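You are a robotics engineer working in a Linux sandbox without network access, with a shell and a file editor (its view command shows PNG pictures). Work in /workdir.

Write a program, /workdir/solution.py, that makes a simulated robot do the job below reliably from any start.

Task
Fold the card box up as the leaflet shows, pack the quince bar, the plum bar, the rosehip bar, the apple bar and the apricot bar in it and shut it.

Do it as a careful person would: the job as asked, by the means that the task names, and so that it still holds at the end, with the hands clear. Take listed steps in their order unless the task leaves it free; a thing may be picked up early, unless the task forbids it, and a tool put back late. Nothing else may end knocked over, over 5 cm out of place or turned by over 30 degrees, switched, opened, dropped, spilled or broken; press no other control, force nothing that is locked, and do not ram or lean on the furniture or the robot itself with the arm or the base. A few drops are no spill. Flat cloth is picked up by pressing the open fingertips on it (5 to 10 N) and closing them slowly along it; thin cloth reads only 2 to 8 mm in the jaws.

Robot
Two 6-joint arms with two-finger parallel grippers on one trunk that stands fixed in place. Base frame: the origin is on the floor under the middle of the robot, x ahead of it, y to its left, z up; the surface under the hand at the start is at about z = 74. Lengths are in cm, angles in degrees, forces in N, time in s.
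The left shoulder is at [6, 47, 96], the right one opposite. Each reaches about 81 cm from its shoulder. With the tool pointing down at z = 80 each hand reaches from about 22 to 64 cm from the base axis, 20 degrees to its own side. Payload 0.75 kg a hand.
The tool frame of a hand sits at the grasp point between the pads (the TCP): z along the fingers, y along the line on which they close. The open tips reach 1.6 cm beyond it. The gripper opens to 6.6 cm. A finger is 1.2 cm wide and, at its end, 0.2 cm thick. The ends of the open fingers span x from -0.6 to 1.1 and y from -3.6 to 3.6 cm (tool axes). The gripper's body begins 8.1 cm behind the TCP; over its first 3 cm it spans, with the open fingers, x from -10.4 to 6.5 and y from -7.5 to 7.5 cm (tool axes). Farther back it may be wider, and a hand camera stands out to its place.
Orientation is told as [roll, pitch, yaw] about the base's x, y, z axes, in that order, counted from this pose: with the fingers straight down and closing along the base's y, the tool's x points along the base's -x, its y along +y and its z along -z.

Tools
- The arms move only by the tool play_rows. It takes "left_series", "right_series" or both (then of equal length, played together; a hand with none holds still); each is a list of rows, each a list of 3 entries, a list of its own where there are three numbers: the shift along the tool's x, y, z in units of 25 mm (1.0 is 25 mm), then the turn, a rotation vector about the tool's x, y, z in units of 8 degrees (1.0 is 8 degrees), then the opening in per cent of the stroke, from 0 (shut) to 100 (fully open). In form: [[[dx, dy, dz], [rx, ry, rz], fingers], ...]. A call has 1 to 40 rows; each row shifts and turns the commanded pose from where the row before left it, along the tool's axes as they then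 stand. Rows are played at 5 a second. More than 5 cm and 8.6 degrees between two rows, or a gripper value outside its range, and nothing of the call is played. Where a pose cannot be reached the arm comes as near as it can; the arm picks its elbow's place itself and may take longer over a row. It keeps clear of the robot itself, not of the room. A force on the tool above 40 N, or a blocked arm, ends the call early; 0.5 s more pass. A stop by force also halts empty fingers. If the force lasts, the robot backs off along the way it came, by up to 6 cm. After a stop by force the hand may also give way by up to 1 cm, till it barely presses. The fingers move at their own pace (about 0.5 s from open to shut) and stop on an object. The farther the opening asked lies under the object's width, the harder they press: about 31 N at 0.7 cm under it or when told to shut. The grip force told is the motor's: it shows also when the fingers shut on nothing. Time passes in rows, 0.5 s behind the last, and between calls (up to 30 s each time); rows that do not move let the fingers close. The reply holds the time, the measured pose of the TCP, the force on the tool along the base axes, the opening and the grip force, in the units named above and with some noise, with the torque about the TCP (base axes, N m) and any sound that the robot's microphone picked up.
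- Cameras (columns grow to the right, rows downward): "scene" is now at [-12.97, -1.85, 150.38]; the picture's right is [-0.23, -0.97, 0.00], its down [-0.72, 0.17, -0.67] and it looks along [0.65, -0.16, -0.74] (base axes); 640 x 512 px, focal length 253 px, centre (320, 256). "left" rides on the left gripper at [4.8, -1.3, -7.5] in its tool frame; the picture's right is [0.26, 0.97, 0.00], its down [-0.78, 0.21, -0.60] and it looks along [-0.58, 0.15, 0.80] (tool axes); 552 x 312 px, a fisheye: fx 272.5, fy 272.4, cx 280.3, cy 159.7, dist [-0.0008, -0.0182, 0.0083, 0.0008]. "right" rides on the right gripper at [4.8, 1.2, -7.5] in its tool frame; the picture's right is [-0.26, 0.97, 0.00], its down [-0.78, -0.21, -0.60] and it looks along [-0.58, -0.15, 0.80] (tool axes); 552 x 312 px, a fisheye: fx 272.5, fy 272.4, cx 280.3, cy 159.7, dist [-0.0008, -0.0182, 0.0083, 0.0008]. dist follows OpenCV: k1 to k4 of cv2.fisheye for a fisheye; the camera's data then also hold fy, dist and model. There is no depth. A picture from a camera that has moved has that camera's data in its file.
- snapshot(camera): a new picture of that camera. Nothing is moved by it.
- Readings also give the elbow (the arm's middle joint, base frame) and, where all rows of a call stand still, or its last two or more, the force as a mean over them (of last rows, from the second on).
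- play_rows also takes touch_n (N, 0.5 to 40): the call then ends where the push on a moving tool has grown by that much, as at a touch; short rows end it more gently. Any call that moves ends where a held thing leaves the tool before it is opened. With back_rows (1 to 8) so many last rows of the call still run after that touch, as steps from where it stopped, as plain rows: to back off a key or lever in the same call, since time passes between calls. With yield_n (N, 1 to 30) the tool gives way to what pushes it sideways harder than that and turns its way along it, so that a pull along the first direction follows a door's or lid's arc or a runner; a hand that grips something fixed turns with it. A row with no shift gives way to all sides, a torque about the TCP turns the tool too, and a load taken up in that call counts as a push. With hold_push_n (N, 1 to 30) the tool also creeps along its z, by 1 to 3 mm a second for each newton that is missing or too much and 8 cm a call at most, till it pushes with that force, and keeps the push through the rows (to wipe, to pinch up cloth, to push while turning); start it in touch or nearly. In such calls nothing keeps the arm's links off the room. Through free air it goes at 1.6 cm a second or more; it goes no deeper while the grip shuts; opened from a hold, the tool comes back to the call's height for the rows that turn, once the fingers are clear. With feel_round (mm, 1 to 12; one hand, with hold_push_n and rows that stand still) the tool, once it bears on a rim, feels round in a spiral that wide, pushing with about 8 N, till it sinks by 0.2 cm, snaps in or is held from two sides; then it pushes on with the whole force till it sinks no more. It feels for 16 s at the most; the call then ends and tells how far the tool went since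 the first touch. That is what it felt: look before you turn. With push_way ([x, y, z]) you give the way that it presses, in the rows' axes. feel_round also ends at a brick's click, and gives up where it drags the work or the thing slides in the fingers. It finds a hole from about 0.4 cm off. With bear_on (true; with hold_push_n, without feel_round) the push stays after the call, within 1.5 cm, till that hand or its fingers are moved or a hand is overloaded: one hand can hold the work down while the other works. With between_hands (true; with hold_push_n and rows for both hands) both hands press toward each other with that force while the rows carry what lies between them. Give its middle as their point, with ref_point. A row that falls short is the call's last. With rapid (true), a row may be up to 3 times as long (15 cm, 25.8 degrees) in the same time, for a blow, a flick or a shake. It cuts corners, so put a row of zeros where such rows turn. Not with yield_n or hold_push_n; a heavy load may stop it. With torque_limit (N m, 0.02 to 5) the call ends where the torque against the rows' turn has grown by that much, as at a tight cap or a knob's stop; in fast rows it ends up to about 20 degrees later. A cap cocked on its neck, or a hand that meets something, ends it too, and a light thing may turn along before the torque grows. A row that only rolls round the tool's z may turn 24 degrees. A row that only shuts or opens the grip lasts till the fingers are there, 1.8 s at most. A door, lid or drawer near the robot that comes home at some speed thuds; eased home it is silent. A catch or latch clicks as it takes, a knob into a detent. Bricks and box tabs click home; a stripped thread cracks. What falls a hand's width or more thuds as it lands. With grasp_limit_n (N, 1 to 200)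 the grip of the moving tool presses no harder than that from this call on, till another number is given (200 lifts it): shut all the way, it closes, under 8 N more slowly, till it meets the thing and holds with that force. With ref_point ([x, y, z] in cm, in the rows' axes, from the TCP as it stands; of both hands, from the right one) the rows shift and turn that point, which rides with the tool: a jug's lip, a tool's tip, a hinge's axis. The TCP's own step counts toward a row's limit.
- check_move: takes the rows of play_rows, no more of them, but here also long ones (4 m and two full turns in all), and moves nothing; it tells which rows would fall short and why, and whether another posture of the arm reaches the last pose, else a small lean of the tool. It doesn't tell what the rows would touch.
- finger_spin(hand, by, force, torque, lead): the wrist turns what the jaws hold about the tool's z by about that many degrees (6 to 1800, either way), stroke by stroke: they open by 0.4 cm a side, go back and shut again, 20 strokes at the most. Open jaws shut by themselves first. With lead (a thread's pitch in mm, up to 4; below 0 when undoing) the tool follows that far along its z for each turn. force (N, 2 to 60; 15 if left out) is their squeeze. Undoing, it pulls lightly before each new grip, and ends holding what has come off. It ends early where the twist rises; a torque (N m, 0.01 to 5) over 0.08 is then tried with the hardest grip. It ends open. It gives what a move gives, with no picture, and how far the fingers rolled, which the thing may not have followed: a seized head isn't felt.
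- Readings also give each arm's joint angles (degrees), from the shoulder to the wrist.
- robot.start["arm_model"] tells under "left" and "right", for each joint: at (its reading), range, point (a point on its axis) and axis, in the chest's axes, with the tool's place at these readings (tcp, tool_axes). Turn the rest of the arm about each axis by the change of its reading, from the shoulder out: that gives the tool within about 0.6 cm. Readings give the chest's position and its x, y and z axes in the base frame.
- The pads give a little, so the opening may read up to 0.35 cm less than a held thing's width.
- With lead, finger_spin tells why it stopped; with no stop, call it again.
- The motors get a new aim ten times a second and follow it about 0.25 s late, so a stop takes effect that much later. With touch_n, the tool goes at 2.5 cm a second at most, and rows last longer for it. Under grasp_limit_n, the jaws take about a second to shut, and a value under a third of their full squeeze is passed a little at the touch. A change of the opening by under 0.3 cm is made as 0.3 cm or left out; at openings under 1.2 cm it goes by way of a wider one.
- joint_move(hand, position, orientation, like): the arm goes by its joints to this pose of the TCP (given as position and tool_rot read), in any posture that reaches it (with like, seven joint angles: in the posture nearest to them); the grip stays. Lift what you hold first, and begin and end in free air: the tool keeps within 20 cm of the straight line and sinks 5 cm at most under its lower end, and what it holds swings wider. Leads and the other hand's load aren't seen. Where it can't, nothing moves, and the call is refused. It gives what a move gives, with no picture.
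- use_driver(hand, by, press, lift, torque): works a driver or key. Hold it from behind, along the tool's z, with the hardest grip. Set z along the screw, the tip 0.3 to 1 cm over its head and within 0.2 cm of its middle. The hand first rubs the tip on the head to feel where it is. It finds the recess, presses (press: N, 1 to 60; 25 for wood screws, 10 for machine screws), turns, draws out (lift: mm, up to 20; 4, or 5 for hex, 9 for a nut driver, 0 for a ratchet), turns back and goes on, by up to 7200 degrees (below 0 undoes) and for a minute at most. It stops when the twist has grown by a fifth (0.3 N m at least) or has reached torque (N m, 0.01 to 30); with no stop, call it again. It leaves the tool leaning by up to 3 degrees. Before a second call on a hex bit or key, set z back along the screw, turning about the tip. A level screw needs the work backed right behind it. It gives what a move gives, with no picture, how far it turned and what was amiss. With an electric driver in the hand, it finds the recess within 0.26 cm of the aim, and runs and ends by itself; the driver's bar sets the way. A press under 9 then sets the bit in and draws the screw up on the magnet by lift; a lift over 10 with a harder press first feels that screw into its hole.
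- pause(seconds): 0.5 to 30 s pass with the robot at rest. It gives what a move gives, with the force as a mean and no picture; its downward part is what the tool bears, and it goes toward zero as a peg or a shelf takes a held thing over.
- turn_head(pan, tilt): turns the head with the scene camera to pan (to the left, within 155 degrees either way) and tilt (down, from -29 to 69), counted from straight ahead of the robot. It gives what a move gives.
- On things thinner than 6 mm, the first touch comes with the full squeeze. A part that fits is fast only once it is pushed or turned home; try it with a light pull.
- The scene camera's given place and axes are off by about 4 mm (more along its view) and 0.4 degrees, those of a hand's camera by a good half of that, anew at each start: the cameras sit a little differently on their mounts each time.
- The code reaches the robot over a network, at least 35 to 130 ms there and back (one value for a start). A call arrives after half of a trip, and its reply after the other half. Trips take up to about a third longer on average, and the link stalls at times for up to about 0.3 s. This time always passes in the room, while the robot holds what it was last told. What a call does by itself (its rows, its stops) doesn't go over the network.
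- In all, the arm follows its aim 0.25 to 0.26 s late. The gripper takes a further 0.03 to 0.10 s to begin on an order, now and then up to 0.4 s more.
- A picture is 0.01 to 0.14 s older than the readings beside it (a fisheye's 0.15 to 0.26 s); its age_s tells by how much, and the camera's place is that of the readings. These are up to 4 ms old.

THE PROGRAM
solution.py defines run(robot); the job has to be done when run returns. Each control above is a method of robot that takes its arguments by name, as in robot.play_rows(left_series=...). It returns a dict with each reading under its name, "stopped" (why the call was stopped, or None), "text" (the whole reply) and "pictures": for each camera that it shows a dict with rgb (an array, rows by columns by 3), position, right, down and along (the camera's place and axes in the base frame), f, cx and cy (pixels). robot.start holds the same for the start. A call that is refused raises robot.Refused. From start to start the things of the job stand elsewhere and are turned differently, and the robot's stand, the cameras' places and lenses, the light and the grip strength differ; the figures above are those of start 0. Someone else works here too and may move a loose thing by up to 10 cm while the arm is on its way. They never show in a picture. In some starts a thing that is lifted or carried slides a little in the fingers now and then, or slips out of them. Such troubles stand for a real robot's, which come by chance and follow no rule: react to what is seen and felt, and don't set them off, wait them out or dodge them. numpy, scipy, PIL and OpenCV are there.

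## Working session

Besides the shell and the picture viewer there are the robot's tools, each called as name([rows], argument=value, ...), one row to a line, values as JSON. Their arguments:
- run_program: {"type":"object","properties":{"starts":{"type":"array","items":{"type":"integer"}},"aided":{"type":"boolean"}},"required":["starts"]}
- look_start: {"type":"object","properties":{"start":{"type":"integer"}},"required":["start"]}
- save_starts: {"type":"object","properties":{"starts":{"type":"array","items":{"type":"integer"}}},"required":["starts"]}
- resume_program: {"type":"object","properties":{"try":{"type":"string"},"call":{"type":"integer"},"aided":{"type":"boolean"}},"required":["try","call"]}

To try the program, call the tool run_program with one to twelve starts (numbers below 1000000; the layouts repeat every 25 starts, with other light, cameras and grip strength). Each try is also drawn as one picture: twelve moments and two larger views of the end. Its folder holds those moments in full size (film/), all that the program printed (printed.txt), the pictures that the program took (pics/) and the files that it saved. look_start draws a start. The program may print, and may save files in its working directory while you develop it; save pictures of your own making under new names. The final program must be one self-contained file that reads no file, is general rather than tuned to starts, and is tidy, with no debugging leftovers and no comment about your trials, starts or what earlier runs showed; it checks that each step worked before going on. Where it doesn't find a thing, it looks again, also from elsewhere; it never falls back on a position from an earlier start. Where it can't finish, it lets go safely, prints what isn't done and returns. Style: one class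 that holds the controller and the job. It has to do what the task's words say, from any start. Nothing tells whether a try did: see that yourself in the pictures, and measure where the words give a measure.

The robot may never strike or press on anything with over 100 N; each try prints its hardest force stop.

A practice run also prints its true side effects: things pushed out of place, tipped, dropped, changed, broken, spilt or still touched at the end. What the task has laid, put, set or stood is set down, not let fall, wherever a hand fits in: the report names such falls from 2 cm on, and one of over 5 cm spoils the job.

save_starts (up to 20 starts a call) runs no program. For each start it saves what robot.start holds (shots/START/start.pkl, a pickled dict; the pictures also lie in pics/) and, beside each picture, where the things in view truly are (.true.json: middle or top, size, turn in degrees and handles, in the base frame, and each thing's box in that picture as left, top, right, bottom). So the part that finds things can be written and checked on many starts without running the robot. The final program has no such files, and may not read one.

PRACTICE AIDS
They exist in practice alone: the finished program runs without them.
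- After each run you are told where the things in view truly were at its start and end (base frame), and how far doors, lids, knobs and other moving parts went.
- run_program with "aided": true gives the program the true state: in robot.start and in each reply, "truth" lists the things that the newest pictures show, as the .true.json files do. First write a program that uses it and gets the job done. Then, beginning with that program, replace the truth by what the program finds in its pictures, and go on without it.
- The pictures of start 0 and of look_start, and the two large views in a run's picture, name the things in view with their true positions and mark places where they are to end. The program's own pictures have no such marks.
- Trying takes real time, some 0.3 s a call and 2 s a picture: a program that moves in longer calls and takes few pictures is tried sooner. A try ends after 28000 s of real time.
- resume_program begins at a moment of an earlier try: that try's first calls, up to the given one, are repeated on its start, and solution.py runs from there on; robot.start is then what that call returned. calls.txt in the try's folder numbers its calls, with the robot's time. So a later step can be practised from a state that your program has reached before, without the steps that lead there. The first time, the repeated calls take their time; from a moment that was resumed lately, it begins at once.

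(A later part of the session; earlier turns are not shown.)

```bash
cd /workdir && sed -n 330,760p solution.py
```

```text
    slope = np.nan_to_num(pale[:, 6:-4] - pale[:, 4:-6])
    real = (tint[:, :-10] - tint[:, 10:] > 0.12) & (pale[:, 10:] > 1.12 * pale[:, :-10]) & (pale[:, 10:] > 0.3)
    before, here, after = slope[:, :-2], slope[:, 1:-1], slope[:, 2:]
    score = here * (real[:, 1:-1] & (here >= before) & (here > after))
    rows, k = np.arange(len(points)), score.argmax(1)
    fine = 0.25 * (before - after) / np.minimum(before - 2 * here + after, -1e-6)
    return pixels, normals, np.where(score[rows, k] > 0.03, steps[6:-6][k] + fine[rows, k], np.nan)


def fit(views, guess, spread, bends=None, reaches=(6, 4, 3, 2, 2), slack=1.2):
    """Lay a thing's outline on the pictures; spread and bends tell how far pose and creases may be off."""
    creases = list(bends or ())
    prior = np.diag(np.maximum(np.r_[spread, [bends[name] for name in creases]], 1e-3) ** -2.0)
    change = np.zeros(len(prior))
    for reach in reaches:
        it = changed(guess, change, creases)
        nudged = [frames(changed(guess, change + 0.01 * way, creases)) for way in np.eye(len(change))]
        gaps, rates, plates = [], [], []
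        for view in views:
            names, local, points, outs = silhouette(it, view.position)
            pixels, normals, gap = find_edges(view, points, outs, reach)
            moved = np.zeros((len(change), len(points), 3))
            for name in set(names):
                moved[:, names == name] = [local[names == name] @ f[name][0].T + f[name][1] for f in nudged]
            found = np.isfinite(gap)
            rates.append(np.sum((project(view, moved) - pixels) * normals, 2).T[found] / 0.01)
            gaps.append(gap[found])
            plates.append(names[found])
        gap, rate, step = np.concatenate(gaps), np.vstack(rates), np.zeros(len(change))
        for scale in np.maximum(reach / np.array([1.5, 2, 3, 4]), 0.6 * slack):
            weight = (1 + ((gap - rate @ step) / scale) ** 2) ** -2
            known = rate.T @ (rate * weight[:, None])
            step = np.linalg.solve(known + prior, rate.T @ (weight * gap) - prior @ change)
        change = change + step
    it = changed(guess, change, creases)
    it.known, it.doubt = known, np.sqrt(np.diag(np.linalg.inv(known + prior)))
    it.matched = list(np.concatenate(plates)[np.abs(gap - rate @ step) < slack])
    return it


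def bent(it, angles):
    return thing(it.shape, it.origin, it.axes, {**it.angles, **angles})


def best_fold(view, it, choices):
    """The thing with whichever of these angles covers most card and least bare table; the earlier wins a tie."""
    options = [bent(it, angles) for angles in choices]
    points = np.vstack([(part * plate.points[::4] + (1 - part) * plate.middle) @ R.T + t
                        for option in options for name, (R, t) in frames(option).items()
                        for plate in [it.shape[name]] for part in (0.5, 0.8, 1) if len(plate.points)])
    pixels, once = np.unique(np.round(project(view, points)), axis=0, return_index=True)
    tint, pale = sample(view.tint, pixels), sample(view.pale, pixels)
    evidence = 1.0 * ((tint > 0.2) & (pale > 0.15)) - ((tint < 0.12) & (pale > 0.4))
    scores = np.array([evidence @ covers(option, view.position, points[once]) for option in options])
    return options[np.argmax(scores >= scores.max() - 6)]


def sighting(view, it, q=None):
    """What a fit tells of a camera's place: the thing's pose in the camera's axes, and how far to trust it."""
    scatter = np.linalg.inv(it.known / 0.8 ** 2 + 1e-3 * np.eye(6)) + np.diag(np.r_[[0.04] * 3, [0.08] * 3] ** 2)
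    return (q, view.axes.T @ (it.origin - view.position), view.axes.T @ it.axes,
            np.linalg.cholesky(np.linalg.inv(scatter)).T)


def camera_errors(camera, usual, blank, sightings):
    """The errors for which camera(q, errors) sees the blank where it lies, and each sighting's misfit."""
    def misfit(errors):
        parts = []
        for q, offset, axes, trust in sightings:
            p, R = camera(q, errors)
            shift, spin = blank.axes.T @ (p + R @ offset - blank.origin), turn_of(blank.axes.T @ R @ axes)
            parts.append(trust @ np.r_[shift, spin])
        return np.r_[np.concatenate(parts), errors / usual]

    best = least_squares(misfit, np.zeros(len(usual)), x_scale=usual, max_nfev=10)
    return best.x, np.linalg.norm(best.fun[:-len(usual)].reshape(-1, 6), axis=1)


CELL = 0.4
PLAN = np.stack(np.meshgrid(np.arange(20, 74, CELL), np.arange(-30, 50, CELL), TABLE, indexing="ij"), -1)[:, :, 0]
# each wrapper's hue, how far it may be off, its least tint and its least brightness
WRAPPERS = {"quince": (55, 20, 0.12, 0.55), "plum": (290, 32, 0.2, 0.2), "rosehip": (1, 14, 0.3, 0.4),
            "apple": (100, 27, 0.15, 0.3), "apricot": (28, 13, 0.25, 0.6)}


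def fit_bar(view, middle):
    """The bar that lies about here, with a score from 0 to 2 of how well its outline and label show."""
    tints = np.nan_to_num(sample(view.tint, project(view, middle + grid(range(-2, 3), range(-2, 3), 1.8))))
    gain = 0.45 / np.clip(np.percentile(tints, 80), 0.15, 0.45)  # glare washes a wrapper's colour out
    view = SimpleNamespace(**{**vars(view), "tint": view.tint * gain, "pale": view.pale ** gain})
    zoom = view.focal[0] / norm(middle - view.position)
    reaches = np.round(np.maximum(zoom * np.array([0.5, 0.3, 0.2]), (3, 2, 2)))
    moves, bars = grid(np.arange(-2, 2.1, 0.5), np.arange(-2, 2.1, 0.5), 0, 0, 0, (-15, 0, 15)), []
    for yaw in (0, 45, 90, 135):
        guess = best_move(view, thing(BAR, middle, turn(Z * yaw)), middle, moves, 0.5)
        bars.append(fit([view], guess, (1, 1, 0, 0, 0, 15), None, reaches, max(1.2, 0.1 * zoom)))
        _, _, points, outs = silhouette(bars[-1], view.position)
        outline, label = np.split(contrast(view, points - outs / 2, points + outs / 2), [-len(BAR["bar"].label)])
        bars[-1].score = len(bars[-1].matched) / len(points) + (outline.mean() + label.reshape(2, -1).mean(1).min()) / 2
    return max(bars, key=lambda bar: bar.score)


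def find_bars(view, box):
    """The bars on the table beside the box; one bar may be found more than once."""
    points, bars = PLAN + 1.3 * Z, []
    hsv = cv2.cvtColor(view.rgb.astype(np.float32), cv2.COLOR_RGB2HSV)
    for hue, off, tint, bright in WRAPPERS.values():
        wrapper = (np.abs((hsv[..., 0] - hue + 180) % 360 - 180) < off) & (view.tint > tint) & (hsv[..., 2] > bright)
        shown = np.nan_to_num(sample(wrapper * 1.0, project(view, points)))
        shown[shown > 0] *= ~covers(box, view.position, points[shown > 0])
        blobs = cv2.GaussianBlur(shown, (0, 0), 2.2 / CELL) - cv2.GaussianBlur(shown, (0, 0), 5 / CELL)
        for _ in range(6):
            if blobs.max() > 0.04:
                near = np.linalg.norm(PLAN - PLAN[np.unravel_index(blobs.argmax(), blobs.shape)], axis=2) < 4.5
                bars.append(fit_bar(view, np.average(PLAN[near], 0, shown[near] + 1e-9)))
                blobs[near] = 0
    return [bar for bar in bars if bar.score > 1]


def clearance(bar, point):
    """How far a point lies beside a bar."""
    return norm(np.maximum(np.abs(bar.axes.T @ (point - bar.origin))[:2] - (2.2, 2.9), 0))


def distinct(bars):
    """These bars, the clearest first, without those that would lie within a clearer one."""
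    kept = []
    for bar in sorted(bars, key=lambda bar: -bar.score):
        if all(clearance(other, at(bar, 0, v, 0)) > 0.2 for other in kept for v in (-2, 0, 2)):
            kept.append(bar)
    return kept


def find_packed(view, box):
    """Where bars lie in the box, in its axes: each shows a white label between two coloured ends."""
    places, found = grid(np.arange(-7.2, 7.3, CELL), np.arange(-7.2, 7.3, CELL), 2.1), []
    turns = np.array([turn(Z * yaw) for yaw in range(0, 180, 20)])
    spots = places[:, None, None] + grid((-1.2, 0, 1.2), (-2, 0, 2), 0) @ turns
    tint = sample(view.tint, project(view, box.origin + spots @ box.axes.T))
    ends, label = np.minimum(tint[..., :3], tint[..., 6:]).min(2), tint[..., 3:6].max(2)
    steps = np.nan_to_num((ends + 0.1) / (label + 0.1) * (label < 0.25))
    while steps.max() > 1.25:
        k, way = np.unravel_index(steps.argmax(), steps.shape)
        found.append(places[k, :2])
        steps[(np.abs((spots - places[k]) @ turns[way].T) < (2.2, 2.9, 1)).all(3).any(2)] = 0
    return found


def bare_table(view, things):
    """For each cell of the plan, how far it is to the next thing or table edge."""
    pixels = project(view, PLAN)
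    bare = (sample(view.pale, pixels) > 0.4) & (sample(view.tint, pixels) < 0.17)
    for it in things:
        bare[bare] = ~covers(it, view.position, PLAN[bare])
    return cv2.distanceTransform(cv2.medianBlur(bare.astype(np.uint8), 5), cv2.DIST_L2, 5) * CELL


def bar_grasp(bar, lead, tilt):
    """Tool pose on a bar; the fingers lean by tilt along the level way that is turned by lead from its length."""
    way = turn(Z * (heading(bar.axes) + lead)) @ Y
    R = tool_axes(way * sin(tilt) - Z * cos(tilt), np.cross(Z, way))
    return bar.origin + Z * (0.45 + 0.6 * sin(tilt)) + way * 0.5 * sin(tilt) - R @ fingertip(), R


def pinch_pose(box, crease, out, fold, reach, lean, flip, width=0.3):
    """Tool pose on a plate that stands at the angle fold, the tips reach from its crease; opens outward."""
    along = box.axes @ (out * cos(fold) + Z * sin(fold))
    face = box.axes @ (Z * cos(fold) - out * sin(fold))
    R = tool_axes(-along * cos(lean) + box.axes @ np.cross(out, Z) * sin(lean), face * flip)
    return at(box, crease) + along * reach + face * 0.15 - R @ fingertip(flip, width), R


def at(it, *place):
    return it.origin + it.axes @ np.hstack(place)


def swung(pose, pivot, rotation):
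    """A position and axes, turned about a pivot."""
    return pivot + rotation @ (pose[0] - pivot), rotation @ pose[1]


def lid_angles(opened):
    """The folds of back wall and lid when the lid has been swung this far from lying flat."""
    back = min(0.85 * opened, 90)
    return {"back wall": back, "lid": opened - back}


def wall_chain(front, top):
    """Where the inner wall's crease lies, seen from the front wall's crease."""
    return np.array([0, 4.1 * cos(front) + 0.68 * cos(front + top), 4.1 * sin(front) + 0.68 * sin(front + top)])


# ---------------------------------------------------------------------- the job

REST = {"left": np.array([30.0, 38, 98]), "right": np.array([32.0, -42, 98])}
# tool poses (x, y, z, roll, pitch, yaw) from which a hand looks at the flat blank to learn its errors
VIEWPOINTS = {
    "left": [(27, 13, 90, -20, -30, -50), (32, 12, 89, -30, 5, -80), (41, 14, 87, -55, -35, -30),
             (36, 12, 94, -5, -35, -140), (34, -2, 93, 55, 0, -95), (39, -9, 86, -10, 50, 140),
             (38, -7, 89, -25, 45, 45)],
    "right": [(30, -38, 93, 20, 0, -5), (43, -41, 85, 30, -30, 65), (44, -25, 94, 60, 20, -130),
              (30, -11, 94, 40, 30, -130), (32, -19, 89, -45, 25, 20), (36, -9, 93, -30, 15, -90),
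              (44, -42, 96, -45, 35, -140)],
}
CREASES = [name for name, plate in BOX.items() if norm(plate.axis)]
HANDLE_BENDS = {"front wall": 18, "wall top": 11, "inner wall": 12}
SPRING_BACK = 0.585  # the part of a fold that card keeps
DEEP_PINCH = 1.05    # how near to its crease the fingertips first take a plate
TRIES = 5
PARK_LINE = 17.0
PACK_TILT = 25
HOVER = np.array([1.0, 0, -6.5])  # where, in its own axes, a hand stands back from a bar to look at it
SLOTS = np.array([(0, -0.4), (-4.8, -5), (4.8, -5), (-4.8, 4.2), (4.8, 4.2)])


class BoxJob:
    """Drives both arms and does the job. A check that fails raises RuntimeError; run() then tries again."""

    def __init__(self, robot):
        self.robot = robot
        self.reply = robot.start
        self.arms = {hand: self.make_arm(hand) for hand in HANDS}
        self.scene_errors = np.zeros(6)
        self.box = thing(BOX, (40, -18, TABLE), np.eye(3))
        self.handle = None
        self.bars = []
        self.packed = []
        self.clicks = 0
        self.retrying = False

    def check(self, good, trouble):
        if not good:
            raise RuntimeError(trouble)

    # ------------------------------------------------------------------ arms

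    def make_arm(self, hand):
        start = self.robot.start
        model, chest, picture = start["arm_model"][hand], np.array(start["chest position"]), start["pictures"][hand]
        arm = SimpleNamespace(
            q0=np.array(model["at"])[JOINTS], points=np.array(model["point"])[JOINTS] + chest,
            axes=unit(np.array(model["axis"])[JOINTS]), limits=np.array(model["range"])[JOINTS],
            p0=np.array(model["tcp"]) + chest, R0=Rotation.from_matrix(np.array(model["tool_axes"]).T).as_matrix(),
            errors=np.zeros(18), grip=100.0, effort=1.0)
        arm.shoulder = arm.points[1]
        arm.mount = arm.R0.T @ (picture["position"] - arm.p0), arm.R0.T @ camera_axes(picture)
        self.settle(arm, arm.q0)
        return arm

    def settle(self, arm, q):
        """Note that an arm has come to stand at these joint readings, under a command that is only roughly known."""
        arm.q, arm.way, arm.load = q, np.zeros(6), np.zeros(3)
        arm.sent, arm.adrift = forward(arm, q - sag(arm, q))[:2], True

    def read_joints(self, hand):
        rough = np.array(self.reply[hand + "_joint angles"])[JOINTS]
        R = Rotation.from_euler("xyz", self.reply[hand + "_tool_rot"], degrees=True).as_matrix() @ TOOL_DOWN
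        fine = inverse(self.arms[hand], np.array(self.reply[hand + "_position"]), R, rough)
        return fine if fine is not None and np.abs(fine - rough).max() < 0.5 else rough

    def pose(self, hand):
        """Where the tool is."""
        return true_pose(self.arms[hand], self.read_joints(hand))

    def aim(self, hand):
        """Where the tool was last asked to be."""
        return true_pose(self.arms[hand], self.arms[hand].q)

    def resting(self, hand):
        return norm(self.aim(hand)[0] - REST[hand]) < 1

    def width(self, hand):
        return self.reply[hand + "_gripper_width"]

    def reaches(self, hand, p, R, most=56.5):
        q = posture(self.arms[hand], p, R) if 26 < stretch(self.arms[hand], p, R) < most else None
        return q is not None and q[4] > 15 and abs(q[5]) < 160

    def trace(self, hand, stops, step, swing):
        """Joints, grip and load row by row along straight lines through stops of (p, R[, grip[, load]])."""
        arm = self.arms[hand]
        (p0, R0), grip0, load0, q, rows = self.aim(hand), arm.grip, arm.load, arm.q, []
        for p, R, *more in stops:
            grip, load = more[0] if more else grip0, more[1] if len(more) > 1 else np.zeros(3)
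            spin = turn_of(R0.T @ R)
            count = int(max(norm(p - p0) / step, norm(spin) / swing) - 1e-3) + 1
            for t in np.arange(1, count + 1) / count:
                q = joints_for(arm, p0 + (p - p0) * t, R0 @ turn(spin * t), q)
                self.check(q is not None, f"the {hand} hand cannot reach {np.round(p, 1)}")
                rows.append((q, grip0 + (grip - grip0) * t, load0 + (load - load0) * t))
            p0, R0, grip0, load0 = p, R, grip, load
        return rows

    def encode(self, hand, rows):
        """Rows for play_rows; each leads by what friction, weight and the wanted push hold back."""
        arm, series = self.arms[hand], []
        for q, grip, load in rows:
            arm.way = np.clip(arm.way + (q - arm.q) / 0.06, -1, 1)
            torque = np.degrees(forward(arm, q + arm.errors[:6])[2][:3].T @ load) * arm.effort / 100
            p, R, _ = forward(arm, q + arm.way * JOINT_DRAG - sag(arm, q) + torque / JOINT_STIFFNESS)
            shift, spin = arm.sent[1].T @ (p - arm.sent[0]), turn_of(arm.sent[1].T @ R)
            part = min(1, 4.9 / max(norm(shift), 1e-9), 8.5 / max(norm(spin), 1e-9))
            series.append([list(shift * part / 2.5), list(spin * part / 8), float(np.clip(grip, 0, 100))])
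            arm.sent = arm.sent[0] + arm.sent[1] @ shift * part, arm.sent[1] @ turn(spin * part)
            arm.q, arm.grip, arm.load = q, grip, load
        return series

    def play(self, rows, **options):
        """Play rows of joints for one hand or both.

        Card that slides off a finger is no reason to stop, and a hand that pushed too hard goes on more gently.
        """
        count, done, stops = max(len(r) for r in rows.values()), 0, 0
        rows = {hand: r + [r[-1]] * (count - len(r)) for hand, r in rows.items()}
        while done < count:
            series = {hand + "_series": self.encode(hand, r[done:done + 40]) for hand, r in rows.items()}
            self.reply = self.robot.play_rows(**series, **options)
            self.clicks += self.reply["text"].count("click")
            trouble = self.reply["stopped"] or "out of reach" in self.reply["text"] and "a hand fell short of its aim"
            if not trouble:
                done += 40
                continue
            for hand, arm in self.arms.items():  # a stop resets the commands of both arms
                rows.setdefault(hand, [(arm.q, arm.grip, arm.load)] * count)
                self.settle(arm, self.read_joints(hand))
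            stop, stops = re.search(r"row (\d+) \((\w+) hand.*(left the tool|passed its limit)", trouble), stops + 1
            self.check(stop and stops < 8, trouble)
            row, hand = done + int(stop[1]) - 1, stop[2]
            done = min(max(row, done + 1), count - 1)
            if stop[3] == "passed its limit":
                self.arms[hand].effort -= 0.25
                self.check(self.arms[hand].effort > 0.4 and max(norm(r[2]) for r in rows[hand]) > 5, trouble)

    def move(self, step=2.0, swing=5.0, **stops):
        self.play({hand: self.trace(hand, hand_stops, step, swing) for hand, hand_stops in stops.items()})

    def grip(self, hand, opening, load=np.zeros(3), **options):
        self.play({hand: [(self.arms[hand].q, opening, load)]}, **options)

    def shift(self, hand, *steps):
        """Move a hand by these steps, one after the other, without turning it."""
        p, R = self.aim(hand)
        self.move(**{hand: [(p + by, R) for by in np.cumsum(steps, 0)]})

    def wait(self, seconds):
        self.reply = self.robot.pause(seconds=seconds)

    def fly(self, **goals):
        """Take hands through free air to (p, R[, grip]): the tip goes straight, the joints choose the turn."""
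        rows = {}
        for hand, (p, R, *grip) in goals.items():
            arm, p0 = self.arms[hand], self.aim(hand)[0]
            goal = posture(arm, p, R)
            self.check(goal is not None, f"the {hand} hand cannot reach {np.round(p, 1)}")
            axes = [true_pose(arm, arm.q + (goal - arm.q) * t)[1] for t in np.linspace(0, 1, 9)]
            spin = sum(norm(turn_of(a.T @ b)) for a, b in zip(axes, axes[1:]))
            count, rows[hand] = int(max(norm(p - p0) / 3, spin / 6.5)) + 1, []
            for t in np.arange(1, count + 1) / count:
                q = arm.q + (goal - arm.q) * t
                straight = joints_for(arm, p0 + (p - p0) * t, true_pose(arm, q)[1], q)
                near = straight is not None and np.abs(straight - q).max() < 30
                rows[hand].append((straight if near else q, grip[0] if grip else arm.grip, np.zeros(3)))
        self.play(rows)

    def rest(self, *hands):
        """Take hands out of the way; an arm whose command is no longer known exactly is given it anew."""
        self.fly(**{hand: (REST[hand], TOOL_DOWN, 100) for hand in hands})
        for hand in hands:
            arm = self.arms[hand]
            arm.effort = 1.0
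            if arm.adrift:
                p, R = arm.sent
                angles = Rotation.from_matrix(R @ TOOL_DOWN).as_euler("xyz", degrees=True)
                self.reply = self.robot.joint_move(hand=hand, position=list(p), orientation=list(angles))
                arm.adrift = False

    def outward(self, hand, point):
        """Tool axes for touching a point from above; they lean the more the farther it is from the shoulder."""
        way = (point - self.arms[hand].shoulder) * (1, 1, 0)
        tilt = np.interp(norm(way), (30, 62), (0, 25))
        return tool_axes(unit(way) * sin(tilt) - Z * cos(tilt), np.cross(Z, way))

    def press(self, hand, point, R, opening, force):
        p = point - R @ fingertip()
        self.fly(**{hand: (p + 8 * Z, R, opening)})
        self.move(1, **{hand: [(p + 0.5 * Z, R), (p, R), (p, R), (p, R, opening, -force * Z)]})

    # ------------------------------------------------------------------ eyes

    def look(self, camera="scene"):
        picture = self.robot.snapshot(camera=camera)["pictures"][camera]
        if camera == "scene":
            return make_view(picture, picture["position"] + self.scene_errors[:3],
                             turn(self.scene_errors[3:]) @ camera_axes(picture))
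        arm = self.arms[camera]
        return make_view(picture, *camera_pose(arm, self.read_joints(camera), arm.errors))

    def look_from(self, hand, eye, target):
        """The view of a hand's camera from this place; the hand then rests again."""
        mount, ways = self.arms[hand].mount, []
        for spin in range(0, 360, 20):
            R = tool_axes(target - eye, turn(Z * spin) @ Y) @ turn(-12 * X) @ mount[1].T
            p = eye - R @ mount[0]
            if self.reaches(hand, p, R):
                q = posture(self.arms[hand], p, R)
                ways.append((abs(q[3]) + abs(q[5]) + 2 * abs(q[4] - 70), p, R))
        self.check(ways, f"the {hand} hand's camera cannot get to {np.round(eye)}")
        self.fly(**{hand: (*min(ways, key=lambda way: way[0])[1:], 100)})
        self.wait(0.6)
        view = self.look(hand)
        self.rest(hand)
        return view

    def look_round(self):
        """Views of the table: the head's, and then those of hands that are at rest."""
        yield self.look()
        for hand, x, y in (("left", 40, 26), ("left", 42, 6), ("right", 40, -14)):
            if self.resting(hand):
                yield self.look_from(hand, np.array([x, y, 110.0]), np.array([x + 3, y - 3, TABLE]))

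    def see_box(self, choices=()):
        """Find the box lying on the table, with the angles noted or one of these choices of angles; gives the view."""
        near = grid(np.arange(-2, 2.1, 0.8), np.arange(-2, 2.1, 0.8), 0, 0, 0, np.arange(-6, 7, 2))
        wide = grid(np.arange(-18, 19, 2.25), np.arange(-24, 25, 2.4), 0, 0, 0, np.arange(-42, 43, 7))
        bends = {name: 25 if any(name in angles for angles in choices) else 4 for name in CREASES}
        for view in self.look_round():
            guess, others = self.box, [bent(self.box, angles) for angles in choices[::4]]
            starts = [guess, *others] + [best_move(view, it, it.origin, wide, 1.6) for it in (guess, *others)]
            fits = [fit([view], best_move(view, it, it.origin, near, 0.8), (2, 2, 0, 0, 0, 5), bends) for it in starts]
            best = max(fits, key=lambda it: len(it.matched))
            if choices:
```

```bash
cd /workdir && ls runs | tail -8 && ls runs/081_start309 && cat runs/081_start309/printed.txt && md5sum solution.py && cp solution.py /tmp/solution_081.py
```

```text
079_start1
080_start1
081_start300
081_start303
081_start305
081_start307
081_start309
081_start311
calls.txt
film
film.png
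pics
printed.txt
solution.py
Trouble with the step 'pack the bars': a bar slipped from the fingers.
The box is folded, packed and shut.
b4241ce374177fa0e94adb45a6be2804  solution.py
```

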